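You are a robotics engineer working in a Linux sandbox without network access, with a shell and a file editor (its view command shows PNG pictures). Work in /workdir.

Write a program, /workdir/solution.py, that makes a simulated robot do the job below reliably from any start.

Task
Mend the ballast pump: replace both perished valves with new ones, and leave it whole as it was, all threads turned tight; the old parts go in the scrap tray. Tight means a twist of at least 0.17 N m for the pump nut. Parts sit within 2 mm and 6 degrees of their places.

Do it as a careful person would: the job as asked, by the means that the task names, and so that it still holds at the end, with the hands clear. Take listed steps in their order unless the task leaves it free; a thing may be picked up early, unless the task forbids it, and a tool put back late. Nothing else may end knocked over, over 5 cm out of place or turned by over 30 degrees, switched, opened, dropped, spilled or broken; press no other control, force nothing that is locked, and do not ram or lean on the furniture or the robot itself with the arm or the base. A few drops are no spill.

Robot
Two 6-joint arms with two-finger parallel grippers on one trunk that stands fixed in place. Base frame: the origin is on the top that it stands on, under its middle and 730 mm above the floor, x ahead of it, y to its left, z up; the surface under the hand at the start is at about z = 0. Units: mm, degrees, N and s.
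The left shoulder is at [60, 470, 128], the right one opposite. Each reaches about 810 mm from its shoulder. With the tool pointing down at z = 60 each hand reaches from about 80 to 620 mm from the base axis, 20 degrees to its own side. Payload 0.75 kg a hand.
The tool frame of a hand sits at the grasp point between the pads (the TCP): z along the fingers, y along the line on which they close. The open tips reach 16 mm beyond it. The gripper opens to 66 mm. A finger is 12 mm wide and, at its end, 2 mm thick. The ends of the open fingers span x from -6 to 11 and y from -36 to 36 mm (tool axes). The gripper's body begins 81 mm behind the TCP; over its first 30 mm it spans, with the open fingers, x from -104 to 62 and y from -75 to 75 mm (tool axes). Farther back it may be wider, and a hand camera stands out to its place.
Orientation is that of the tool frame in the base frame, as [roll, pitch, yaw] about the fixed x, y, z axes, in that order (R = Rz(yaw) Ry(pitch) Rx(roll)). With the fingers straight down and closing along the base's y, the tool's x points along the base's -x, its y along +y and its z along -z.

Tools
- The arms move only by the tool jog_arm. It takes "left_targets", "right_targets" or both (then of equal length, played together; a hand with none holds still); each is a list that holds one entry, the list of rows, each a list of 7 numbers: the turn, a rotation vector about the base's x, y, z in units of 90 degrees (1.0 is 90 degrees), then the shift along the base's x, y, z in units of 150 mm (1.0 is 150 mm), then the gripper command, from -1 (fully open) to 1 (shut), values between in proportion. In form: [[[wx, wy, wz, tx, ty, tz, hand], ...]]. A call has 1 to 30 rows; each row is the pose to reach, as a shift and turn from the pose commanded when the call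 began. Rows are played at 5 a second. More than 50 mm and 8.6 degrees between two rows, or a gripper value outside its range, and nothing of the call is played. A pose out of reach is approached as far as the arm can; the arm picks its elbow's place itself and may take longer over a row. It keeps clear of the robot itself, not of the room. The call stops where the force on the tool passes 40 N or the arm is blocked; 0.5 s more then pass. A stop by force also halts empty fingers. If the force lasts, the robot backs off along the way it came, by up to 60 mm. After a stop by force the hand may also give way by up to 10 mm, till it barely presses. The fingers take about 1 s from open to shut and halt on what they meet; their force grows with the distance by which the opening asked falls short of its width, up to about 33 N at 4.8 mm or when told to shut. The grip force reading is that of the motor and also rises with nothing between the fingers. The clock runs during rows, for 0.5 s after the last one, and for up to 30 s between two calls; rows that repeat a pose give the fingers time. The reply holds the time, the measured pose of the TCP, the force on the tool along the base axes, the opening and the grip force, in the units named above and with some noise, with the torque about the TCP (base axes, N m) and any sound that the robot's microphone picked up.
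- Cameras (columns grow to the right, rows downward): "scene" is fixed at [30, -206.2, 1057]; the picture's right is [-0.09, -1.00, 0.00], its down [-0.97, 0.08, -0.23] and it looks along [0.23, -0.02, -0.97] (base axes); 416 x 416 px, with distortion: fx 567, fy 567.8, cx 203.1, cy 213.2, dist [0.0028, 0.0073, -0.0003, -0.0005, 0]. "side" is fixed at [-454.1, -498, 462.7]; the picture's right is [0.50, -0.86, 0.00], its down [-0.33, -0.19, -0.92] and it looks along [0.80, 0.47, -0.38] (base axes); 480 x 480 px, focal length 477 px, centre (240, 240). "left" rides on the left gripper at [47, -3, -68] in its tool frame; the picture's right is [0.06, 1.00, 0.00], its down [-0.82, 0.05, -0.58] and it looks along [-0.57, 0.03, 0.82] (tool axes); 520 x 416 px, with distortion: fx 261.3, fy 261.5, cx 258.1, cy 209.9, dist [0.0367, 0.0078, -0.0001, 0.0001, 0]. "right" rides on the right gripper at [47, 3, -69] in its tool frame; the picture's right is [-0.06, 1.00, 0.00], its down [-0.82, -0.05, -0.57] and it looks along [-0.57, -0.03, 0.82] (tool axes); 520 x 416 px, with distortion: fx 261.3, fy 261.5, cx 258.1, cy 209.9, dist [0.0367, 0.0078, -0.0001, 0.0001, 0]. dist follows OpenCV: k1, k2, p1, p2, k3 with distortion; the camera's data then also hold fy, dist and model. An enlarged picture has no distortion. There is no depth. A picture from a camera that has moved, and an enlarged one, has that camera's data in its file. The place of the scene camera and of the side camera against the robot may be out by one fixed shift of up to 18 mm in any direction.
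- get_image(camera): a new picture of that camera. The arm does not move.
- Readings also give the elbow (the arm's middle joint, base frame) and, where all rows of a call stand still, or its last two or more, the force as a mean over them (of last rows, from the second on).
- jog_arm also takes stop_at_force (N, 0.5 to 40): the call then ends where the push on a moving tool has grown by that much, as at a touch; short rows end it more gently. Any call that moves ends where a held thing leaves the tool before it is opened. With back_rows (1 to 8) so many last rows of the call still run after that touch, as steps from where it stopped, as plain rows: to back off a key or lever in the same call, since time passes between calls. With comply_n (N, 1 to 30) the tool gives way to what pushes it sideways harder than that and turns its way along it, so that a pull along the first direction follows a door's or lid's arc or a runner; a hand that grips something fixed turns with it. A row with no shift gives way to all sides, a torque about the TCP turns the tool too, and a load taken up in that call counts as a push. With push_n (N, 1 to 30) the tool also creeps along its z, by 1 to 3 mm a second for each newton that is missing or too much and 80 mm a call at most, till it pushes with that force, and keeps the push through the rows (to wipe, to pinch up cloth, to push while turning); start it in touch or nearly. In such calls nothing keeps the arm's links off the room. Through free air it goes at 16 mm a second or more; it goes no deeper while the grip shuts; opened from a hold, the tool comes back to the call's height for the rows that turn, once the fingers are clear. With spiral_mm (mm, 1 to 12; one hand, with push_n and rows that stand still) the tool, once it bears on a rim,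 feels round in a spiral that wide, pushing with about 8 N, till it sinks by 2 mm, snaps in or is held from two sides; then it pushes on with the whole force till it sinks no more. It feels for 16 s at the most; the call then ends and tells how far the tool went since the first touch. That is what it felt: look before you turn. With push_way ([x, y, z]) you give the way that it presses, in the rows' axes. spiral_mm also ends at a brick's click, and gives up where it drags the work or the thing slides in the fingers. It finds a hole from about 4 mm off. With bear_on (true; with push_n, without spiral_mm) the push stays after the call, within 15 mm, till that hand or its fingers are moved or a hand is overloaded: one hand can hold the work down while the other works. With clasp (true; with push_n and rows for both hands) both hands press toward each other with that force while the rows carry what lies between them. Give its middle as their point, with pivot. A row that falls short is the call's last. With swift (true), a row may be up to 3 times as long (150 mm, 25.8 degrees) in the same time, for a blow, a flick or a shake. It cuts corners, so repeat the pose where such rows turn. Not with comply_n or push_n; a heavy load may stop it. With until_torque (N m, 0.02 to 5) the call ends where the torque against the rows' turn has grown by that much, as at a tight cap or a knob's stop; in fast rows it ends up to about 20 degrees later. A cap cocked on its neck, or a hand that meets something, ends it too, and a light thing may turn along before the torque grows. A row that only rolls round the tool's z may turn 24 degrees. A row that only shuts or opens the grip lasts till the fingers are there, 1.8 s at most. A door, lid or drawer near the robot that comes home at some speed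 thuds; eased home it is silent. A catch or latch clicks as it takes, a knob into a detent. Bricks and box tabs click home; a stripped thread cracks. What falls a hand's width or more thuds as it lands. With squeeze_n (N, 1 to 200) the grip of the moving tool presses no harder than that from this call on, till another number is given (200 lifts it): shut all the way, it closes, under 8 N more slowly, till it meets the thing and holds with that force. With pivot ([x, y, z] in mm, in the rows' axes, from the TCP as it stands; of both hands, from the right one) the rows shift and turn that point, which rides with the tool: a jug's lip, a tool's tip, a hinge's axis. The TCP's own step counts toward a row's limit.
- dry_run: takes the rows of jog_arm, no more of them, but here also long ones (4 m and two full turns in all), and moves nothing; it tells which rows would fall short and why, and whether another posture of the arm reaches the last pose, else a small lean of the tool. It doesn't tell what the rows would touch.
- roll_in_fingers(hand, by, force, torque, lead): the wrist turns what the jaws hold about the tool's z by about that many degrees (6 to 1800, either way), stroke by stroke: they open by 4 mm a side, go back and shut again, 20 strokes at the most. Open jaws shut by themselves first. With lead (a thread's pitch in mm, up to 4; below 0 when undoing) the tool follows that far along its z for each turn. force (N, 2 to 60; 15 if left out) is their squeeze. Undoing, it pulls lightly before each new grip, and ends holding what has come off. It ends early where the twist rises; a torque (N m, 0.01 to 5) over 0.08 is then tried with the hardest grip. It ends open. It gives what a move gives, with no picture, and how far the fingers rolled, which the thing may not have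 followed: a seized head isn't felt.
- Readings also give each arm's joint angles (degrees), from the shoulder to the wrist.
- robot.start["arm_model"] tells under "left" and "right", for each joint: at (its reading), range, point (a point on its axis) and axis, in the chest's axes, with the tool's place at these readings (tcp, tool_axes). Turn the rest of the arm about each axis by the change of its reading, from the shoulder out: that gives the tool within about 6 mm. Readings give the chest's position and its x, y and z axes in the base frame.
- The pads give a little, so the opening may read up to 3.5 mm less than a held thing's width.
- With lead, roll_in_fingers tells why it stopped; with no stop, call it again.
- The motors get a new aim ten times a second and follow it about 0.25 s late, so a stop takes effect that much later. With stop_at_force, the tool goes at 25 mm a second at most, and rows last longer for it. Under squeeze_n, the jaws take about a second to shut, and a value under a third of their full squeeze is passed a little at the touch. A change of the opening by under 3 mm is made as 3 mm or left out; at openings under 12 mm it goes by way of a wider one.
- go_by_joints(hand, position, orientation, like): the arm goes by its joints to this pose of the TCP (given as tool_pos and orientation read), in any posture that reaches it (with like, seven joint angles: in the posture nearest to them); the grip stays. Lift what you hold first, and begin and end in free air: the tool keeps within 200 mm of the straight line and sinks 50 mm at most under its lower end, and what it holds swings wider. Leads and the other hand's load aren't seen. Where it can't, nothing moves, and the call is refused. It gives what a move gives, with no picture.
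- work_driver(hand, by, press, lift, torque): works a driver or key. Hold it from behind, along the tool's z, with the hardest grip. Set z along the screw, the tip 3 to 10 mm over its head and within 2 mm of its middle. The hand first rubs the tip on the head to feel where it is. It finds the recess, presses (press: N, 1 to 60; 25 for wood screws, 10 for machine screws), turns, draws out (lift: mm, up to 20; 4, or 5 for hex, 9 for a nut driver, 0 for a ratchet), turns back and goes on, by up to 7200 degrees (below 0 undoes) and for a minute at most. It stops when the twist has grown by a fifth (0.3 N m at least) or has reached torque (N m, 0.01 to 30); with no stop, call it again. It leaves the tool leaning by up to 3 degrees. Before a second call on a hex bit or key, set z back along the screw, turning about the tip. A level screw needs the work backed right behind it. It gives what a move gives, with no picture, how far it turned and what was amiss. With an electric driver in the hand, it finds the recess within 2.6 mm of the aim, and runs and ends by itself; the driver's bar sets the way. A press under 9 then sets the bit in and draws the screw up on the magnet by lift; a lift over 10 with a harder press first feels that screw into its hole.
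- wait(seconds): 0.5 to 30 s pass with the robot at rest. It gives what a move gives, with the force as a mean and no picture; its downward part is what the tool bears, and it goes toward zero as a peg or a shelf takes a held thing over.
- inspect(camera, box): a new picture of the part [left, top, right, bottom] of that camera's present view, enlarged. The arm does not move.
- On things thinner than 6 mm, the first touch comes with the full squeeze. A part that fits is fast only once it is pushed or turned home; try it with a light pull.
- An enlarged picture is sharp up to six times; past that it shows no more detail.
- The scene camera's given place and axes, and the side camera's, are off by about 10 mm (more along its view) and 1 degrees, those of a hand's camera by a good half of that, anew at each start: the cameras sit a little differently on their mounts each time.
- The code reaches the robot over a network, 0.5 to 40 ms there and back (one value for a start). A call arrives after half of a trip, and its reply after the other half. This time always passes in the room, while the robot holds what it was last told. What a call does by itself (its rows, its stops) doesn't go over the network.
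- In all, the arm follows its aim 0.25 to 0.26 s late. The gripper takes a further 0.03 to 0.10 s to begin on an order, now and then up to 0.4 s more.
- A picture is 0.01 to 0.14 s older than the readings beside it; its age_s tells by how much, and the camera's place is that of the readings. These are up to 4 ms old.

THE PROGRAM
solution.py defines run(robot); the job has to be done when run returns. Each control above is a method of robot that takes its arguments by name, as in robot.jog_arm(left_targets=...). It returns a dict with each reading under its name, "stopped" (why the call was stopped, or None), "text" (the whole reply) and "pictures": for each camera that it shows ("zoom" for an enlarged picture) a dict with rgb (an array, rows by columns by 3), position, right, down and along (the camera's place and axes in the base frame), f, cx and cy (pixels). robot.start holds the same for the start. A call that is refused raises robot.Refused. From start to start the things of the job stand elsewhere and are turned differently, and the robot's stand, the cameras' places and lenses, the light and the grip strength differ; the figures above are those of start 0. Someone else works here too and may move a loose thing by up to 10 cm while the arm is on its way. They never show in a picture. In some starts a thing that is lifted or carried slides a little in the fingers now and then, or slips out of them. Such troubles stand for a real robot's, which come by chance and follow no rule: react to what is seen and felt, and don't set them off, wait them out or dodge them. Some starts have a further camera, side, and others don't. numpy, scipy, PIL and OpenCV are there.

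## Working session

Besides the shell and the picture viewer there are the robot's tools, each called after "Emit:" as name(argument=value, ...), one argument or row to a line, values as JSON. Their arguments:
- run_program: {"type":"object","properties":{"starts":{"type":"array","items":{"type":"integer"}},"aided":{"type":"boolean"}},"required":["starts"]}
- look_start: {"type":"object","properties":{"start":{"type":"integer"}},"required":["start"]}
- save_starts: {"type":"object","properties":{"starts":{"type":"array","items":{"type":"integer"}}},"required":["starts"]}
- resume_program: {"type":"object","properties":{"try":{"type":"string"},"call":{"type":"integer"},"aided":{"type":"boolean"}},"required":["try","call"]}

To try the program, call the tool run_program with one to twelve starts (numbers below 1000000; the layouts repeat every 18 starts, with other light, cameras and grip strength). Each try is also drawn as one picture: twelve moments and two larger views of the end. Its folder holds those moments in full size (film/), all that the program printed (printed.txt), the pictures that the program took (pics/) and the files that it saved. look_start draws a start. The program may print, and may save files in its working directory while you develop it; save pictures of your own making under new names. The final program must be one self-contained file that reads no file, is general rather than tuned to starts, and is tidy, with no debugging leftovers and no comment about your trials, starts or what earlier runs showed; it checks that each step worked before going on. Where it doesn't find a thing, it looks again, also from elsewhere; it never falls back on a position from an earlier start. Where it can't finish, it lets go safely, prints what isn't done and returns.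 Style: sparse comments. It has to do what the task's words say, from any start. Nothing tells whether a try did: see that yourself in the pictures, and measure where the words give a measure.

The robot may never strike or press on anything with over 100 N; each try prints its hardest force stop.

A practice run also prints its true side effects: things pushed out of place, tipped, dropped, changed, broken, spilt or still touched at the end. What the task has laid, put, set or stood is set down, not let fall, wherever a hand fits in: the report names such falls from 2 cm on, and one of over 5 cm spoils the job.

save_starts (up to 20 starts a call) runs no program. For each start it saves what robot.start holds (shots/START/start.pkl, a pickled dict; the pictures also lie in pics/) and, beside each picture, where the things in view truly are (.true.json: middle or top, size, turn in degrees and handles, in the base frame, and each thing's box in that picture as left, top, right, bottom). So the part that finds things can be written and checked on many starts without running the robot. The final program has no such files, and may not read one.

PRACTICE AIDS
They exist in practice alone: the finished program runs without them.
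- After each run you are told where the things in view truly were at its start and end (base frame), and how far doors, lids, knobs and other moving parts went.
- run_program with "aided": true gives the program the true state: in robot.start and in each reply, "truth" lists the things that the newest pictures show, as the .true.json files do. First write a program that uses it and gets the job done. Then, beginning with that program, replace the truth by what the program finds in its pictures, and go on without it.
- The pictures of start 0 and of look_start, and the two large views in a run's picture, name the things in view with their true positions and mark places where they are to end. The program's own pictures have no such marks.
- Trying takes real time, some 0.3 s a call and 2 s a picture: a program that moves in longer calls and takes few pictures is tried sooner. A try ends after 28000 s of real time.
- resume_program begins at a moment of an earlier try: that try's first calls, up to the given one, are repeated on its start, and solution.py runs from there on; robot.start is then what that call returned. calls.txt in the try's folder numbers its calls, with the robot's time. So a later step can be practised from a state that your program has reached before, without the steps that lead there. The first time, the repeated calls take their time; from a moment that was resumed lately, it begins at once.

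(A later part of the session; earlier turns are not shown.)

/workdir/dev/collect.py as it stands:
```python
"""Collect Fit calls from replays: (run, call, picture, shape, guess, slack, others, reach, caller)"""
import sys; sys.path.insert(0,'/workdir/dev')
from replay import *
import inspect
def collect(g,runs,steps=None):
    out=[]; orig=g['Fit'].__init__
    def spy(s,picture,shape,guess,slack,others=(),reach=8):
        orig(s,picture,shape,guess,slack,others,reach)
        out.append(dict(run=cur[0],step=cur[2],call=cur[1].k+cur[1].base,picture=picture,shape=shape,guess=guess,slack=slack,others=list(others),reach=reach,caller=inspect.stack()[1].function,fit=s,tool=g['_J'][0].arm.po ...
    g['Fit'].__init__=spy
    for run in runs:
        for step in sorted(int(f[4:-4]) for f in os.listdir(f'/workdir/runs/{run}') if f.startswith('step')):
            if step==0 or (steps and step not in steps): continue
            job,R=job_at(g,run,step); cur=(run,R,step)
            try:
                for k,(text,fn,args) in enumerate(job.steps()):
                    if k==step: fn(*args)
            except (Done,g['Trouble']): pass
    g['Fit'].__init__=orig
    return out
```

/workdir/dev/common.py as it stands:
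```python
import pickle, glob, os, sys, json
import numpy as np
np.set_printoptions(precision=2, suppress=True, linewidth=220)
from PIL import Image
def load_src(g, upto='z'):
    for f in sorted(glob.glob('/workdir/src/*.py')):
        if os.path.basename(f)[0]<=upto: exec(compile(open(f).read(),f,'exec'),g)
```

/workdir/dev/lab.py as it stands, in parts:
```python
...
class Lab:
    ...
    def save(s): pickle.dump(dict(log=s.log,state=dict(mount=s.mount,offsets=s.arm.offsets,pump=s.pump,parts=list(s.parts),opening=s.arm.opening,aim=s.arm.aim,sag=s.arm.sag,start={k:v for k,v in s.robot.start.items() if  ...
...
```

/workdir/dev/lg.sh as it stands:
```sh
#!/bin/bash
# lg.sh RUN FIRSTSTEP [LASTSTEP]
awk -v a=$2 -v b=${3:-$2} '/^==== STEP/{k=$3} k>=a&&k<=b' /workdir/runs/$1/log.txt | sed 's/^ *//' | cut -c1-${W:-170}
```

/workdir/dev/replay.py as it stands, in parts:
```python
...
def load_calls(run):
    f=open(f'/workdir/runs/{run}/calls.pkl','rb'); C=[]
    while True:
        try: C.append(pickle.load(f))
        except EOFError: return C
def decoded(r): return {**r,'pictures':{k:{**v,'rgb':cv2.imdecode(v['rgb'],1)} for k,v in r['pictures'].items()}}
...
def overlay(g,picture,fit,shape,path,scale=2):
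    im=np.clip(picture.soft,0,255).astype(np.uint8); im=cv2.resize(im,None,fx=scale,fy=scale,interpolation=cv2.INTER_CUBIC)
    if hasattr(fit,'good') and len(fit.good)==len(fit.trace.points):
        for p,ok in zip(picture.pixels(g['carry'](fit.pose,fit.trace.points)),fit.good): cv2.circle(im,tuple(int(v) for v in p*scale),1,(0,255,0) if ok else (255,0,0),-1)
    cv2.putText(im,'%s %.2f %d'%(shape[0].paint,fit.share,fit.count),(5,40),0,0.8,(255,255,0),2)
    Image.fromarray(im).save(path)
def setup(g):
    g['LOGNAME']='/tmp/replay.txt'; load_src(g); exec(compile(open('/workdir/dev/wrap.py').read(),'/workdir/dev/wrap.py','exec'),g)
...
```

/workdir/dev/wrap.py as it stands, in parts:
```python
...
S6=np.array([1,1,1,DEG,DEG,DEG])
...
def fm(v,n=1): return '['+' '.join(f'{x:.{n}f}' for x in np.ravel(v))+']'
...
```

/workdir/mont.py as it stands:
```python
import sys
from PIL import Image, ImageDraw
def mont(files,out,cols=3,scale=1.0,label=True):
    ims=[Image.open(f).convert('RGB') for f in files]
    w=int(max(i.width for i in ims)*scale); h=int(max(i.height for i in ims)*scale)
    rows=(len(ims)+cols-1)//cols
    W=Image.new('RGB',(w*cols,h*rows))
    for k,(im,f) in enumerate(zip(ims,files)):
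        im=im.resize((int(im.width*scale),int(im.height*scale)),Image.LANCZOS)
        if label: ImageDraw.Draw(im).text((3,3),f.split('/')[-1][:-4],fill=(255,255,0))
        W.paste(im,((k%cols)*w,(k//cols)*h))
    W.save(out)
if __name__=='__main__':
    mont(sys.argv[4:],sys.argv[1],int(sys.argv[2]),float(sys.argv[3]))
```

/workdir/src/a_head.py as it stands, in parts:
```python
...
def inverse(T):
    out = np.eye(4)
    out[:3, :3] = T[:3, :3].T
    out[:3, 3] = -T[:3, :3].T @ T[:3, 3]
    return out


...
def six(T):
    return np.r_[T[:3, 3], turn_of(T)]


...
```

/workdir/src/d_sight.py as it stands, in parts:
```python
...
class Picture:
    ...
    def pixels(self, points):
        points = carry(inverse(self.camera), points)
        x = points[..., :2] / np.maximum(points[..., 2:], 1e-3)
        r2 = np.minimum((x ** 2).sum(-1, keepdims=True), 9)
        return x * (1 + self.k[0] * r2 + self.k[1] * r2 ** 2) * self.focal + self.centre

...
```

```bash
cd /workdir && grep "==== STEP" runs/016_start4/log.txt | tail -5; W=190 dev/lg.sh 016_start4 13 | grep -E "until_torque|stroke|TROUBLE|!!" | grep -v "^>" | cut -c1-230; for r in 4 9 0; do grep -E "^tight|!!|STEP 1[56]" runs/016_start$r/log.txt | sed 's/tight //' | awk '{printf "%s | ", $0} END {print ""}' | cut -c1-1500; done
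```

```text
==== STEP 12 at call 608: put back the clamp bar
==== STEP 13 at call 650: screw on a nut
==== STEP 14 at call 727: screw on a nut
==== STEP 15 at call 817: tighten a nut
==== STEP 16 at call 860: tighten a nut
#693 963.5s [0.2 -45.8 116.5] t[-0.2 -0.4] y85.8 j6 159.7/160.1 F [-1.0 -3.6 2.3] M [0.10 0.17 0.03] w 23.3 33.0 {'until_torque': 0.12} 
= stroke nut pump [0.0 -45.0 96.1] t[0.0 0.0] y0.0  cpu 0.0 [([78.0, -247.0, 7.0], 92.0, 0), ([220.0, -145.0, 102.0], 126.0, 0)]
#700 981.2s [0.5 -44.6 112.6] t[-0.3 0.0] y85.9 j6 159.3/159.8 F [1.2 3.3 3.1] M [-0.04 0.12 0.05] w 23.1 33.2 {'until_torque': 0.12} 
= stroke nut pump [0.0 -45.0 95.2] t[0.0 0.0] y0.0  cpu 0.0 [([78.0, -247.0, 7.0], 92.0, 0), ([220.0, -145.0, 101.0], 166.0, 0)]
#705 994.4s [0.3 -45.3 114.0] t[0.1 -0.1] y86.1 j6 159.6/160.1 F [1.0 1.3 -5.6] M [-0.11 0.08 0.07] w 23.1 33.7 {'until_torque': 0.12} 
= stroke nut pump [0.0 -45.0 94.3] t[0.0 0.0] y0.0  cpu 0.0 [([78.0, -247.0, 7.0], 92.0, 0), ([220.0, -145.0, 100.0], -151.0, 0)]
#713 1012.6s [0.3 -45.7 110.8] t[-0.2 -0.5] y85.6 j6 159.9/160.1 F [0.4 -2.4 -0.5] M [0.01 0.24 0.05] w 23.1 33.2 {'until_torque': 0.12} 
= stroke nut pump [0.0 -45.0 93.4] t[0.0 0.0] y0.0  cpu 0.0 [([78.0, -247.0, 7.0], 92.0, 0), ([220.0, -145.0, 99.0], -109.0, 0)]
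#717 1025.1s [0.1 -45.0 110.2] t[-0.3 -0.5] y86.0 j6 159.5/159.9 F [1.1 0.3 3.9] M [-0.22 0.31 0.03] w 22.9 32.8 {'until_torque': 0.12} 
= stroke nut pump [0.0 -45.0 92.5] t[0.0 0.0] y0.0  cpu 0.0 [([78.0, -247.0, 7.0], 92.0, 0), ([220.0, -145.0, 98.0], -67.0, 0)]
#721 1039.4s [0.4 -44.4 109.4] t[-0.1 -0.4] y85.6 j6 160.0/160.2 F [0.7 -1.1 0.2] M [-0.03 0.19 0.02] w 23.1 33.2 {'until_torque': 0.12} 
= stroke nut pump [0.0 -45.0 91.7] t[0.0 0.0] y0.0  cpu 0.0 [([78.0, -247.0, 7.0], 92.0, 0), ([220.0, -145.0, 97.0], -26.0, 0)]
#725 1052.6s [0.0 -45.0 109.2] t[-0.4 -0.6] y126.6 j6 118.9/160.0 F [0.4 -0.3 1.8] M [-0.01 -0.18 -0.14] w 23.1 33.0 {'until_torque': 0.12} stopped in row 23 (right hand): the torque grew by
= stroke nut pump [0.0 -45.0 90.8] t[0.0 0.0] y0.0  cpu 0.0 [([78.0, -247.0, 7.0], 92.0, 0), ([220.0, -145.0, 96.0], 56.0, 0)]
==== STEP 15 at call 817: tighten a nut | -58.4 -57.2 0.20 | -56.6 -55.2 0.20 | -54.4 -53.2 0.23 | -52.8 -51.2 0.22 | -50.9 -49.2 0.24 | -48.9 -47.2 0.28 | -47.1 -45.2 0.25 | -44.8 -43.2 0.29 | -43.1 -41.2 0.27 | -41.2 -39.2 0.28 | -39.2 -37.2 0.26 | -36.9 -35.2 0.26 | -35.2 -33.2 0.30 | -33.2 -31.2 0.29 | -31.4 -29.2 0.30 | -29.8 -27.2 0.33 | -27.6 -25.2 0.33 | -25.9 -23.2 0.34 | -23.7 -21.2 0.34 | -22.0 -19.2 0.36 | -19.8 -17.2 0.36 | -18.7 -15.2 0.42 | -16.2 -13.2 0.39 | -14.9 -11.2 0.45 | -12.4 -9.2 0.44 | -11.0 -7.2 0.47 | ==== STEP 16 at call 860: tighten a nut | -58.5 -56.7 0.22 | -56.5 -54.7 0.22 | -54.8 -52.7 0.23 | -52.7 -50.7 0.27 | -51.0 -48.7 0.21 | -48.8 -46.7 0.25 | -46.7 -44.7 0.23 | -44.8 -42.7 0.18 | -42.9 -40.7 0.16 | -40.6 -38.7 0.23 | -38.9 -36.7 0.22 | -37.0 -34.7 0.26 | -35.1 -32.7 0.31 | -33.4 -30.7 0.32 | -31.5 -28.7 0.33 | -29.8 -26.7 0.35 | -27.6 -24.7 0.39 | -26.1 -22.7 0.39 | -24.1 -20.7 0.40 | -22.0 -18.7 0.40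 | -19.9 -16.7 0.42 | -17.9 -14.7 0.40 | -16.1 -12.7 0.46 | 
==== STEP 15 at call 913: tighten a nut | -58.4 -56.6 0.19 | -56.4 -54.6 0.20 | -54.2 -52.6 0.21 | -52.6 -50.6 0.24 | -50.5 -48.6 0.18 | -48.8 -46.6 0.28 | -47.0 -44.6 0.30 | -44.9 -42.6 0.29 | -42.9 -40.6 0.29 | -41.2 -38.6 0.26 | -39.0 -36.6 0.26 | -37.2 -34.6 0.33 | -34.9 -32.6 0.27 | -32.9 -30.6 0.22 | -31.0 -28.6 0.25 | -29.2 -26.6 0.27 | -26.8 -24.6 0.18 | -25.1 -22.6 0.18 | -22.9 -20.6 0.20 | -21.3 -18.6 0.33 | -19.6 -16.6 0.35 | -18.0 -14.6 0.29 | -15.9 -12.6 0.37 | -13.8 -10.6 0.34 | -11.6 -8.6 0.29 | -10.0 -6.6 0.35 | -7.7 -4.6 0.25 | -5.5 -2.6 0.26 | -3.9 -0.6 0.25 | -1.4 1.4 0.19 | 0.5 3.4 0.16 | 2.7 5.4 0.17 | 4.6 7.4 0.20 | 6.2 9.4 0.19 | 7.8 11.4 0.28 | 9.9 13.4 0.29 | 11.8 15.4 0.30 | 13.6 17.4 0.30 | 15.8 19.4 0.33 | 17.8 21.4 0.19 | 19.5 23.4 0.25 | 22.0 25.4 0.21 | 23.8 27.4 0.26 | 25.8 29.4 0.26 | 27.9 31.4 0.24 | 29.6 33.4 0.33 | 31.4 35.4 0.37 | 33.8 37.4 0.30 | 35.4 39.4 0.38 | 37.8 41.4 0.28 | 39.6 43.4 0.36 | 41.8 45.4 0.31 | 44.1 47.4 0.26 | 45.7 49.4 0.29 | 48.2 51.4 0.19 | 50.4 53.4 0.15 | 52.0 55.4 0.19 | 54.1 57.4 0.20 | 56.0 59.4 0.20 | 57.5 61.4 0.30 | ==== STEP 16 at call 989: tighten a nut | -59.0 -57.3 0.17 | -57.1 -55.3 0.21 | -54.7 -53.3 0.17 | -53.4 -51.3 0.22 | -51.0 -49.3 0.21 | -49.4 -47.3 0.29 | -47.6 -45.3 0.24 | -45.4 -43.3 0.26 | -43.8 -41.3 0.29 | -41.6 -39.3 0.31 | -40.0 -37.3 0.30 | -37.9 -35.3 0.27 | -35.6 -33.3 0.26 | -33.8 -31.3 0.23 | -31.9 -29.3 0.22 | -29.5 -27.3 0.23 | -27.8 -25.3 0.26 | -25.3 -23.3 0.15 | -23.7 -21.3 0.2
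==== STEP 15 at call 835: tighten a nut | -59.1 -57.4 0.15 | -56.8 -55.4 0.18 | -55.2 -53.4 0.18 | -53.5 -51.4 0.18 | -51.3 -49.4 0.20 | -49.1 -47.4 0.20 | -47.6 -45.4 0.23 | -45.8 -43.4 0.25 | -43.4 -41.4 0.29 | -41.5 -39.4 0.30 | -40.2 -37.4 0.32 | -37.8 -35.4 0.28 | -36.3 -33.4 0.35 | -33.8 -31.4 0.32 | -32.0 -29.4 0.31 | -29.8 -27.4 0.30 | -27.6 -25.4 0.24 | -25.4 -23.4 0.24 | -23.7 -21.4 0.24 | -21.2 -19.4 0.18 | -19.3 -17.4 0.16 | -17.4 -15.4 0.14 | -15.5 -13.4 0.18 | -14.0 -11.4 0.24 | -12.0 -9.4 0.31 | -9.9 -7.4 0.28 | -8.4 -5.4 0.30 | -6.0 -3.4 0.26 | -4.2 -1.4 0.36 | -2.0 0.6 0.27 | -0.1 2.6 0.28 | 1.6 4.6 0.28 | 3.9 6.6 0.21 | 5.6 8.6 0.19 | 7.8 10.6 0.25 | 9.3 12.6 0.31 | 11.4 14.6 0.32 | 13.2 16.6 0.34 | 15.3 18.6 0.33 | 17.1 20.6 0.33 | 19.9 22.6 0.30 | 21.4 24.6 0.29 | 23.6 26.6 0.33 | 25.8 28.6 0.17 | 27.7 30.6 0.21 | 29.7 32.6 0.18 | 32.2 34.6 0.11 | 33.8 36.6 0.23 | 35.8 38.6 0.23 | 37.5 40.6 0.29 | 39.3 42.6 0.32 | 41.3 44.6 0.35 | 43.7 46.6 0.29 | 45.5 48.6 0.31 | 47.7 50.6 0.30 | 49.8 52.6 0.25 | 51.9 54.6 0.28 | 53.6 56.6 0.27 | 55.7 58.6 0.25 | 57.6 60.6 0.29 | ==== STEP 16 at call 910: tighten a nut | -58.0 -56.6 0.19 | -56.2 -54.6 0.17 | -54.3 -52.6 0.17 | -52.2 -50.6 0.18 | -50.6 -48.6 0.19 | -48.5 -46.6 0.18 | -46.5 -44.6 0.22 | -44.6 -42.6 0.24 | -42.8 -40.6 0.26 | -40.6 -38.6 0.32 | -38.8 -36.6 0.26 | -36.6 -34.6 0.30 | -34.6 -32.6 0.27 | -32.6 -30.6 0.19 | -30.5 -28.6 0.15 | -28.3 -26.6 0.15 | -26.6 -24.6 0.17 | -24.5 -22.6 0.14 | -22.7 -20.6 0.2
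```

```bash
cd /workdir && for r in 0 14; do echo "--- $r"; grep -n -B7 "TROUBLE" runs/016_start$r/log.txt | sed 's/  */ /g' | cut -c1-170 | grep -v "^--" | head -60; done
```

```text
--- 0
531- #280 461.5s [147.3 -39.9 47.2] t[-0.1 -0.1] y-121.1 j6 -14.3/-14.5 F [-3.7 -3.5 0.7] M [-0.07 0.12 0.00] w 41.2 32.5 
532- > lower
533- #281 462.8s [147.1 -40.1 38.9] t[-0.4 -0.4] y-121.1 j6 -14.3/-14.8 F [0.6 0.6 2.6] M [-0.13 0.11 -0.02] w 41.2 33.1 
534- #282 464.1s [147.3 -39.9 31.2] t[-0.4 -0.5] y-121.1 j6 -14.3/-14.8 F [1.2 1.0 2.2] M [-0.11 0.16 -0.02] w 41.2 32.1 
535- #283 465.4s [147.5 -39.8 25.9] t[-0.4 -0.4] y-121.1 j6 -14.3/-14.8 F [0.4 1.1 2.3] M [-0.10 0.10 0.00] w 41.2 33.2 
536- #284 466.7s [148.0 -39.7 24.1] t[-0.2 -0.3] y-121.1 j6 -14.3/-14.8 F [0.2 0.4 5.5] M [0.07 0.13 0.02] w 41.2 32.8 
537- #285 468.1s [148.2 -39.5 23.9] t[-0.1 -0.2] y-121.1 j6 -14.3/-14.8 F [0.9 0.6 14.8] M [-0.13 0.48 0.06] w 41.2 32.9 
538: TROUBLE in set_down the valve plate does not come down
539: TROUBLE in park the valve plate does not come down
540: TROUBLE in remove the valve plate does not come down
1360- = locate nut bench [360.8 22.4 0.2] t[0.0 -0.0] y-104.1 True cpu 0.2 [([358.0, 16.0, 7.0], 151.0, 0), ([270.0, -145.0, 96.0], 63.0, 0)]
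1361- > descend
1362- #729 1057.6s [88.9 114.4 39.4] t[-0.1 0.2] y-120.2 j6 0.0/1.2 F [6.1 11.0 -0.4] M [-0.08 0.05 -0.03] w 35.2 0.1 
1363- > lower
1364- #730 1058.9s [89.3 114.5 33.2] t[-0.0 -0.1] y-120.2 j6 0.1/1.2 F [-3.5 -9.4 0.1] M [-0.02 0.02 0.00] w 35.2 0.0 
1365- #731 1060.2s [89.2 116.2 29.3] t[0.1 0.2] y-120.2 j6 0.2/1.2 F [1.4 1.9 2.7] M [-0.11 0.17 0.02] w 35.2 0.1 
1366- #732 1061.7s [89.0 115.7 23.4] t[0.1 0.2] y-120.3 j6 0.2/1.2 F [0.6 2.1 2.1] M [-0.11 0.11 -0.01] w 35.2 0.1 
1367: TROUBLE in descend the fingers met something
1368: TROUBLE in reach_for the fingers met something
1369: TROUBLE in take the fingers met something
1370: TROUBLE in mount the fingers met something
1371: TROUBLE in screw_on the fingers met something
1392- = locate nut bench [360.7 22.2 0.1] t[0.0 -0.0] y-105.8 True cpu 0.2 [([358.0, 16.0, 7.0], 151.0, 0), ([270.0, -145.0, 96.0], 63.0, 0)]
1393- > descend
1394- #743 1075.2s [88.7 114.5 36.4] t[-0.0 0.2] y-121.4 j6 1.3/2.8 F [9.6 15.4 -0.3] M [-0.11 0.09 0.02] w 35.2 0.0 
1395- > lower
1396- #744 1076.5s [88.7 114.3 36.7] t[-0.0 0.1] y-121.8 j6 1.7/3.2 F [-4.6 -6.2 -0.1] M [-0.13 0.02 0.01] w 35.2 0.0 
1397- #745 1078.1s [89.4 115.8 33.7] t[0.3 0.6] y-121.8 j6 1.7/3.2 F [1.6 2.8 2.7] M [-0.17 0.07 0.02] w 35.2 0.1 
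1398- #746 1079.8s [88.9 114.6 24.8] t[0.0 0.3] y-122.1 j6 2.0/3.2 F [-8.2 -13.7 -0.6] M [0.13 -0.12 0.01] w 35.2 0.2 
1399: TROUBLE in descend the fingers met something
1400: TROUBLE in reach_for the fingers met something
1401: TROUBLE in take the fingers met something
1402: TROUBLE in mount the fingers met something
1403: TROUBLE in screw_on the fingers met something
1715- #917 1332.7s [-1.0 45.8 126.0] t[0.1 -0.3] y-55.4 j6 -59.3/-58.6 F [5.2 10.3 0.9] M [-0.14 0.02 -0.02] w 35.2 0.0 
1716- #918 1333.8s [-1.2 45.2 127.2] t[-0.2 0.3] y-55.4 j6 -59.6/-58.9 F [4.8 10.1 1.2] M [-0.18 -0.02 0.01] w 35.2 0.1 
1717- #919 1334.9s [0.3 44.4 127.4] t[0.2 0.1] y-55.3 j6 -59.6/-59.0 F [-2.4 -3.7 -2.0] M [0.06 -0.09 0.00] w 35.2 0.1 
1718- > lower
1719- #920 1336.2s [0.0 44.5 124.8] t[0.2 0.2] y-55.4 j6 -59.6/-59.0 F [0.6 1.7 2.7] M [-0.14 0.00 0.00] w 35.2 0.1 
1720- #921 1337.8s [0.3 44.7 118.3] t[0.2 0.3] y-55.4 j6 -59.6/-59.0 F [0.6 0.9 3.3] M [-0.21 0.02 0.00] w 35.2 0.0 
1721- #922 1339.3s [0.4 45.0 113.6] t[0.2 0.2] y-55.3 j6 -59.6/-59.0 F [0.9 0.4 2.9] M [-0.17 0.01 -0.02] w 35.2 0.1 
1722: TROUBLE in descend the fingers met something
1723: TROUBLE in reach_nut the fingers met something
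--- 14
374- > descend
375- #201 353.6s [-1.4 3.9 117.4] t[0.1 0.4] y-89.9 j6 -24.9/-25.0 F [1.0 1.1 2.8] M [-0.14 0.15 -0.02] w 35.1 0.0 
376- #202 354.8s [0.5 4.0 116.1] t[0.0 0.2] y-90.1 j6 -24.9/-25.2 F [-2.6 -4.6 -1.3] M [0.05 -0.04 -0.01] w 35.1 0.0 
377- > lower
378- #203 356.1s [1.0 3.2 113.4] t[-0.1 -0.2] y-90.1 j6 -24.9/-25.2 F [0.7 1.4 3.3] M [-0.22 0.10 0.00] w 35.1 0.1 
379- #204 357.6s [0.7 3.5 107.2] t[-0.1 -0.3] y-90.0 j6 -24.9/-25.2 F [0.8 0.0 2.8] M [-0.18 0.10 0.01] w 35.1 0.0 
380- #205 359.0s [0.7 3.7 103.2] t[-0.1 -0.2] y-90.1 j6 -24.9/-25.2 F [0.7 0.8 3.3] M [-0.19 0.11 0.01] w 35.1 0.1 
381: TROUBLE in descend the fingers met something
382: TROUBLE in reach_for the fingers met something
383: TROUBLE in take the fingers met something
384: TROUBLE in remove the fingers met something
616- #329 519.5s [-0.5 -13.5 61.8] t[0.1 -0.1] y-90.1 j6 -25.4/-25.6 F [-1.5 -4.0 0.7] M [0.05 -0.06 0.01] w 14.4 32.8 
617- = close_on perished valve pump [0.0 -17.0 38.0] t[0.0 0.0] y0.0 cpu 0.0 
618- > lift
619- #330 521.0s [0.2 -13.4 71.0] t[0.1 -0.1] y-90.2 j6 -25.4/-25.8 F [-0.5 -0.4 -4.7] M [0.15 -0.15 0.02] w 14.4 32.9 
620- #331 522.6s [0.5 -13.6 79.5] t[0.1 -0.1] y-90.3 j6 -25.4/-25.8 F [-0.3 -0.1 -5.1] M [0.14 -0.12 0.01] w 14.4 33.4 
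621- > check_hold perished valve
622- fit #332 brown share 0.00 n 0 d [0.5 -0.1 -1.5 -0.1 0.1 0.0] at [232.6 -123.3 69.3] t[0.2 -0.4] y-91.4
623: TROUBLE in check_hold the perished valve is not seen in the hand
624: TROUBLE in take the perished valve is not seen in the hand
625: TROUBLE in scrap the perished valve is not seen in the hand
```

```bash
cd /workdir && python3 - <<'EOF'
import sys; sys.path.insert(0,'dev')
from replay import *
C=load_calls('016_start4')
for t in C[-3][2].get('truth',[]):
    if 'pump nut' in t['name']: print(t)
print(C[-3][2]['text'][:600])
def pic(run,k,out):
    C=load_calls(run); r=decoded(C[k][2]); print(C[k][0]); Image.fromarray(list(r['pictures'].values())[0]['rgb']).save(out)
pic('016_start14',332,'/tmp/a.png')
EOF
dev/lg.sh 016_start0 5 | grep -vE "^(>|=)" | sed -n '12,60p' | cut -c1-130
```

```text
{'name': 'pump nut', 'centre': [220.0, -55.0, 96.0], 'size': [25.0, 25.0, 13.0], 'yaw': 38.0, 'tilt': 0, 'foot_top_z': [90.0, 103.0]}
{'name': 'pump nut', 'centre': [220.0, -145.0, 96.0], 'size': [25.0, 25.0, 13.0], 'yaw': 25.0, 'tilt': 0, 'foot_top_z': [90.0, 103.0]}
taken
get_image
#266 441.5s [-0.4 3.1 64.4] t[0.1 0.2] y-90.2 j6 -27.5/-28.1 F [0.9 1.6 7.1] M [-0.27 0.11 -0.01] w 41.2 33.1  
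#267 443.0s [-0.4 2.7 71.5] t[-0.1 0.0] y-90.2 j6 -27.6/-28.1 F [1.3 1.5 -5.8] M [0.15 -0.06 0.03] w 41.2 32.6  
#268 444.7s [-0.2 3.1 80.6] t[-0.3 -0.3] y-90.2 j6 -27.7/-28.1 F [0.2 0.4 -4.7] M [0.09 -0.10 0.02] w 41.2 32.9  
#269 446.4s [-0.1 2.8 89.9] t[-0.3 -0.2] y-90.2 j6 -27.7/-28.1 F [0.7 1.5 -4.9] M [0.11 -0.02 -0.03] w 41.2 32.5  
#270 448.2s [-0.0 3.3 101.0] t[-0.2 -0.3] y-90.0 j6 -27.8/-28.1 F [1.4 0.7 -5.5] M [0.18 -0.04 0.02] w 41.2 33.0  
#271 449.9s [-0.1 3.3 110.4] t[-0.4 -0.5] y-90.2 j6 -27.6/-28.0 F [1.6 1.5 -5.4] M [0.11 -0.10 -0.01] w 41.2 32.8  
#272 451.6s [-0.0 3.3 119.3] t[-0.4 -0.6] y-90.1 j6 -27.7/-28.1 F [1.1 1.0 -4.9] M [0.12 -0.13 -0.03] w 41.2 32.7  
#273 453.3s [-0.2 4.1 130.3] t[-0.3 -0.3] y-90.0 j6 -27.8/-28.1 F [0.3 1.0 -4.7] M [0.17 -0.06 -0.01] w 41.2 32.5  
fit #274 green share 0.76 n 121 d [0.2 -0.0 0.1 -0.1 -0.0 -0.1] at [272.9 -94.0 118.2] t[-0.1 -0.1] y-89.0
fit #274 green share 0.76 n 122 d [0.2 -0.0 0.1 -0.1 -0.0 -0.1] at [272.9 -94.0 118.2] t[-0.1 -0.1] y-89.0
#275 454.7s [-0.1 4.4 152.1] t[-0.5 -0.6] y-89.9 j6 -27.8/-28.1 F [0.7 1.2 -5.6] M [0.11 -0.13 0.02] w 41.2 32.8  
#276 456.8s [147.0 -40.8 155.6] t[-0.2 -0.2] y-121.0 j6 -14.5/-14.7 F [-6.7 -6.5 -2.3] M [-0.06 -0.02 -0.02] w 41.2 32.9  
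#277 459.2s [149.4 -40.8 67.8] t[0.0 -0.1] y-120.8 j6 -14.8/-15.0 F [0.4 0.5 2.4] M [-0.09 0.10 -0.04] w 41.2 32.9  
fit #278 green share 0.77 n 122 d [0.0 0.0 -0.0 -0.1 0.0 -0.0] at [421.7 -135.9 56.5] t[0.2 0.2] y-120.0
fit #278 green share 0.77 n 122 d [0.0 0.0 -0.0 -0.1 0.0 -0.0] at [421.7 -135.9 56.5] t[0.3 0.2] y-120.0
#279 460.4s [146.9 -42.3 48.2] t[-0.4 -0.4] y-121.0 j6 -14.5/-14.5 F [0.4 -0.5 2.9] M [-0.12 0.15 -0.01] w 41.2 33.6  
#280 461.5s [147.3 -39.9 47.2] t[-0.1 -0.1] y-121.1 j6 -14.3/-14.5 F [-3.7 -3.5 0.7] M [-0.07 0.12 0.00] w 41.2 32.5  
#281 462.8s [147.1 -40.1 38.9] t[-0.4 -0.4] y-121.1 j6 -14.3/-14.8 F [0.6 0.6 2.6] M [-0.13 0.11 -0.02] w 41.2 33.1  
#282 464.1s [147.3 -39.9 31.2] t[-0.4 -0.5] y-121.1 j6 -14.3/-14.8 F [1.2 1.0 2.2] M [-0.11 0.16 -0.02] w 41.2 32.1  
#283 465.4s [147.5 -39.8 25.9] t[-0.4 -0.4] y-121.1 j6 -14.3/-14.8 F [0.4 1.1 2.3] M [-0.10 0.10 0.00] w 41.2 33.2  
#284 466.7s [148.0 -39.7 24.1] t[-0.2 -0.3] y-121.1 j6 -14.3/-14.8 F [0.2 0.4 5.5] M [0.07 0.13 0.02] w 41.2 32.8  
#285 468.1s [148.2 -39.5 23.9] t[-0.1 -0.2] y-121.1 j6 -14.3/-14.8 F [0.9 0.6 14.8] M [-0.13 0.48 0.06] w 41.2 32.9  
TROUBLE in set_down the valve plate does not come down
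TROUBLE in park the valve plate does not come down
TROUBLE in remove the valve plate does not come down
#286 471.0s [149.5 -39.1 148.4] t[-0.5 -0.7] y-120.9 j6 -14.6/-14.7 F [0.8 0.8 -4.3] M [0.16 -0.03 -0.02] w 41.2 32.9  
#287 473.3s [148.4 -29.1 174.1] t[0.1 0.1] y-120.7 j6 -13.9/-13.7 F [-8.9 -7.2 -4.5] M [0.05 -0.13 0.03] w 41.2 32.2  
#289 474.6s [148.6 -27.8 156.8] t[-0.3 -0.3] y-121.3 j6 -13.2/-13.3 F [1.9 0.8 2.3] M [-0.13 0.12 -0.02] w 41.2 32.8  
#290 476.9s [147.7 -27.6 65.6] t[-0.2 -0.2] y-121.1 j6 -13.3/-13.8 F [0.3 0.6 2.1] M [-0.10 0.17 -0.04] w 41.2 33.2  
fit #291 green share 0.75 n 120 d [-0.0 -0.0 5.4 0.1 -0.1 0.3] at [420.0 -122.7 48.9] t[0.3 0.1] y-120.6
#292 478.1s [146.7 -28.3 51.8] t[-0.5 -0.5] y-120.7 j6 -13.7/-14.3 F [-0.5 -0.3 1.3] M [-0.05 0.10 -0.05] w 41.2 33.0  
#293 479.4s [147.4 -29.1 45.3] t[-0.4 -0.4] y-120.7 j6 -13.8/-14.4 F [0.6 0.9 2.9] M [-0.10 0.15 0.03] w 41.2 32.7  
#294 480.9s [147.4 -29.8 36.8] t[-0.3 -0.3] y-120.3 j6 -14.2/-14.4 F [1.5 2.0 1.7] M [-0.09 0.14 -0.06] w 41.2 32.5  
#295 482.3s [149.4 -28.6 33.0] t[0.3 0.2] y-120.5 j6 -14.1/-14.2 F [0.1 -1.1 0.1] M [0.04 -0.02 -0.01] w 41.2 32.9  
#296 483.6s [149.2 -28.5 31.1] t[0.2 0.1] y-120.5 j6 -14.1/-14.2 F [0.8 0.2 3.0] M [-0.10 0.13 0.04] w 41.2 32.9  
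#297 484.9s [149.0 -28.4 28.6] t[0.1 0.0] y-120.4 j6 -14.1/-14.2 F [-0.7 -0.3 2.0] M [-0.12 0.13 0.03] w 41.2 33.1  
#298 486.2s [147.8 -29.4 24.0] t[0.1 -0.0] y-120.4 j6 -14.1/-14.2 F [-1.3 -1.9 3.8] M [-0.02 0.05 0.00] w 41.2 33.0  
#299 487.3s [147.7 -29.5 23.9] t[0.0 -0.0] y-120.4 j6 -14.1/-14.2 F [-5.0 -3.7 4.7] M [-0.19 0.30 -0.04] w 41.2 32.9  
#300 488.6s [147.6 -29.2 21.6] t[-0.1 -0.1] y-120.4 j6 -14.1/-14.2 F [-3.0 -3.8 1.0] M [-0.11 0.11 -0.03] w 57.2 0.0  
#301 490.6s [147.2 -29.5 46.0] t[-0.4 -0.5] y-120.3 j6 -14.1/-14.2 F [0.1 0.0 -4.4] M [0.10 -0.08 0.02] w 57.2 0.0  
fit #302 green share 0.81 n 130 d [-0.1 0.2 -1.7 0.2 0.0 0.0] at [420.3 -124.2 -1.7] t[-0.1 -0.1] y-29.7
```

View /workdir/runs/016_start0/film.png

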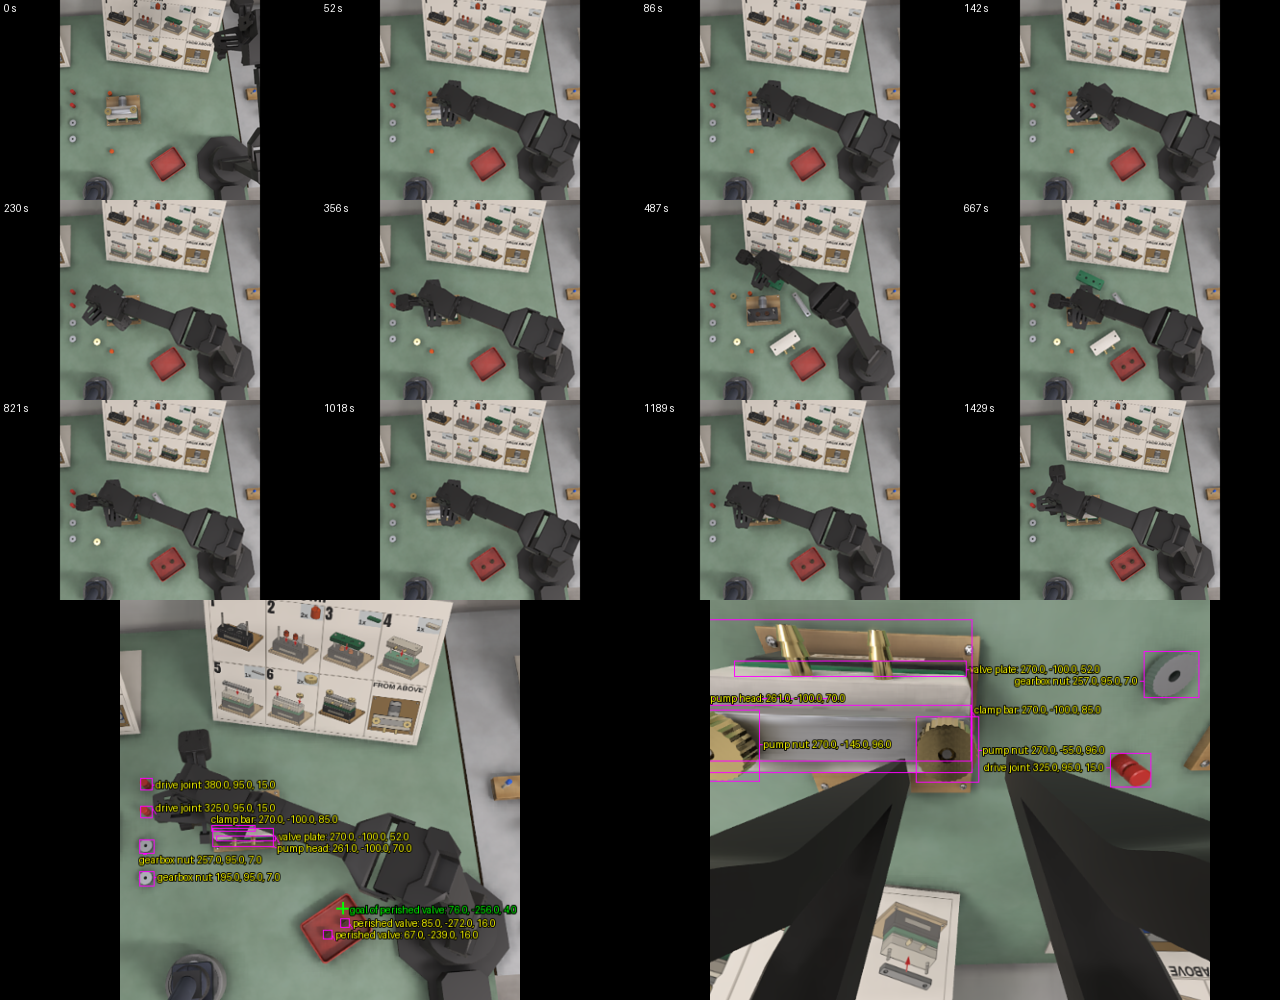

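```bash
cd /workdir && cat > /tmp/t.py <<'EOF'
import sys; sys.path.insert(0,'/workdir/dev')
from collect import *
g=globals(); setup(g)
F=collect(g,['016_start0','016_start4','016_start9','016_start14'],steps=range(6,15))
import collections
rows=collections.defaultdict(list)
for f in F:
    sl=tuple(np.round(f['slack']/S6,2))
    rows[(f['caller'],f['shape'][0].paint,sl)].append(f)
for k,v in sorted(rows.items()):
    sh=np.array([f['fit'].share for f in v]); n=np.array([f['fit'].count for f in v]); d=np.array([six(inverse(f['guess'])@f['fit'].pose)/S6 for f in v])
    print(k[0],k[1],fm(k[2],1),len(v),'share %.2f %.2f'%(sh.min(),np.median(sh)),'n',n.min(),int(np.median(n)),'maxd',fm(abs(d).max(0)))
k=0
for f in F:
    if f['caller']=='check_hold' and f['shape'][0].paint in('brown','orange') and f['slack'][0]>2:
        overlay(g,f['picture'],f['fit'],f['shape'],'/tmp/o.png',3); im=Image.open('/tmp/o.png'); c=f['picture'].pixels(f['guess'][:3,3])*3
        im.crop((int(c[0]-120),int(c[1]-150),int(c[0]+120),int(c[1]+90))).save(f'/tmp/v{k:02d}.png'); k+=1
print(k)
EOF
rm -f /tmp/v??.png; python3 /tmp/t.py && python3 mont.py /tmp/m.png 8 0.7 $(ls /tmp/v??.png | head -32)
```

```text
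check_hold brass [0.7 0.2 0.7 0.2 0.4 0.2] 15 share 0.91 1.00 n 29 31 maxd [0.7 0.2 1.2 0.0 0.1 0.0]
check_hold brass [4.0 0.3 4.0 0.3 1.5 0.3] 15 share 0.91 1.00 n 29 32 maxd [1.0 0.2 1.6 0.0 1.0 0.0]
check_hold brown [0.7 0.2 0.7 0.2 0.4 0.2] 12 share 0.78 1.00 n 12 15 maxd [0.6 0.2 0.7 0.0 0.2 0.0]
check_hold brown [4.0 0.3 4.0 0.3 1.5 0.3] 15 share 0.00 1.00 n 0 15 maxd [1.7 0.2 2.9 0.1 0.4 0.0]
check_hold green [0.7 0.2 0.7 0.2 0.4 0.2] 8 share 0.68 0.79 n 105 124 maxd [0.7 0.1 0.4 0.1 0.6 0.2]
check_hold green [4.0 0.3 4.0 0.3 6.0 0.3] 8 share 0.69 0.79 n 106 124 maxd [0.7 0.1 0.4 0.1 0.7 0.2]
check_hold orange [0.7 0.2 0.7 0.2 0.4 0.2] 23 share 0.94 1.00 n 11 18 maxd [1.0 0.2 1.3 0.0 0.3 0.0]
check_hold orange [4.0 0.3 4.0 0.3 1.5 0.3] 27 share 0.95 1.00 n 10 18 maxd [1.8 0.2 3.2 0.1 0.4 0.0]
check_hold steel [0.7 0.2 0.7 0.2 0.4 0.2] 7 share 0.92 0.99 n 63 67 maxd [0.4 0.1 0.5 0.0 0.4 0.2]
check_hold steel [4.0 0.3 4.0 0.3 6.0 0.3] 8 share 0.88 0.96 n 61 66 maxd [2.3 0.1 1.3 0.0 1.2 0.2]
check_hold white [0.7 0.2 0.7 0.2 0.4 0.2] 9 share 0.87 0.98 n 94 108 maxd [0.5 0.1 0.4 0.1 0.5 0.3]
check_hold white [4.0 0.3 4.0 0.3 6.0 0.3] 9 share 0.88 0.98 n 95 107 maxd [0.5 0.1 0.4 0.1 0.6 0.4]
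measure brass [1.5 1.5 4.0 3.0 3.0 1.5] 7 share 0.84 0.97 n 32 36 maxd [0.7 0.7 1.2 3.3 1.7 0.0]
measure brass [8.0 8.0 0.7 0.3 0.3 10.0] 16 share 0.55 0.84 n 17 32 maxd [1.4 1.7 0.3 0.0 0.0 11.2]
measure brown [8.0 8.0 0.7 0.3 0.3 10.0] 7 share 0.97 1.00 n 27 29 maxd [0.6 1.5 0.3 0.1 0.1 4.9]
measure green [1.5 1.5 4.0 3.0 3.0 1.5] 4 share 0.98 1.00 n 121 121 maxd [0.1 0.5 0.6 0.4 0.6 0.2]
measure green [8.0 8.0 0.7 0.3 0.3 10.0] 8 share 0.73 0.79 n 115 128 maxd [0.6 0.8 1.7 0.3 0.0 0.2]
measure orange [1.5 1.5 4.0 3.0 3.0 1.5] 8 share 0.96 1.00 n 21 24 maxd [0.6 0.9 6.6 5.6 3.3 0.0]
measure orange [2.0 2.0 0.5 0.5 0.5 0.0] 28 share 0.51 0.64 n 26 32 maxd [0.5 0.7 1.8 0.2 0.9 0.0]
measure orange [8.0 8.0 0.7 0.3 0.3 10.0] 20 share 0.00 1.00 n 0 21 maxd [3.3 2.0 0.1 0.1 0.1 5.0]
measure red [8.0 8.0 0.7 0.3 0.3 10.0] 7 share 0.92 0.97 n 63 64 maxd [2.7 2.4 1.6 0.1 0.0 0.4]
measure steel [1.5 1.5 4.0 3.0 3.0 1.5] 4 share 0.88 0.96 n 71 81 maxd [0.2 0.7 1.2 1.0 0.8 0.2]
measure steel [8.0 8.0 0.7 0.3 0.3 10.0] 8 share 1.00 1.00 n 82 84 maxd [0.5 0.6 1.1 0.1 0.0 0.1]
measure white [1.5 1.5 4.0 3.0 3.0 1.5] 4 share 0.99 1.00 n 91 92 maxd [0.2 0.1 0.1 0.4 0.5 0.1]
measure white [8.0 8.0 0.7 0.3 0.3 10.0] 8 share 0.91 0.96 n 111 121 maxd [0.5 0.8 0.6 0.3 0.1 0.1]
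see_pump wood [3.0 3.0 1.5 0.2 0.2 1.0] 78 share 0.78 0.93 n 114 153 maxd [0.5 0.7 2.0 0.2 0.6 0.3]
42
```

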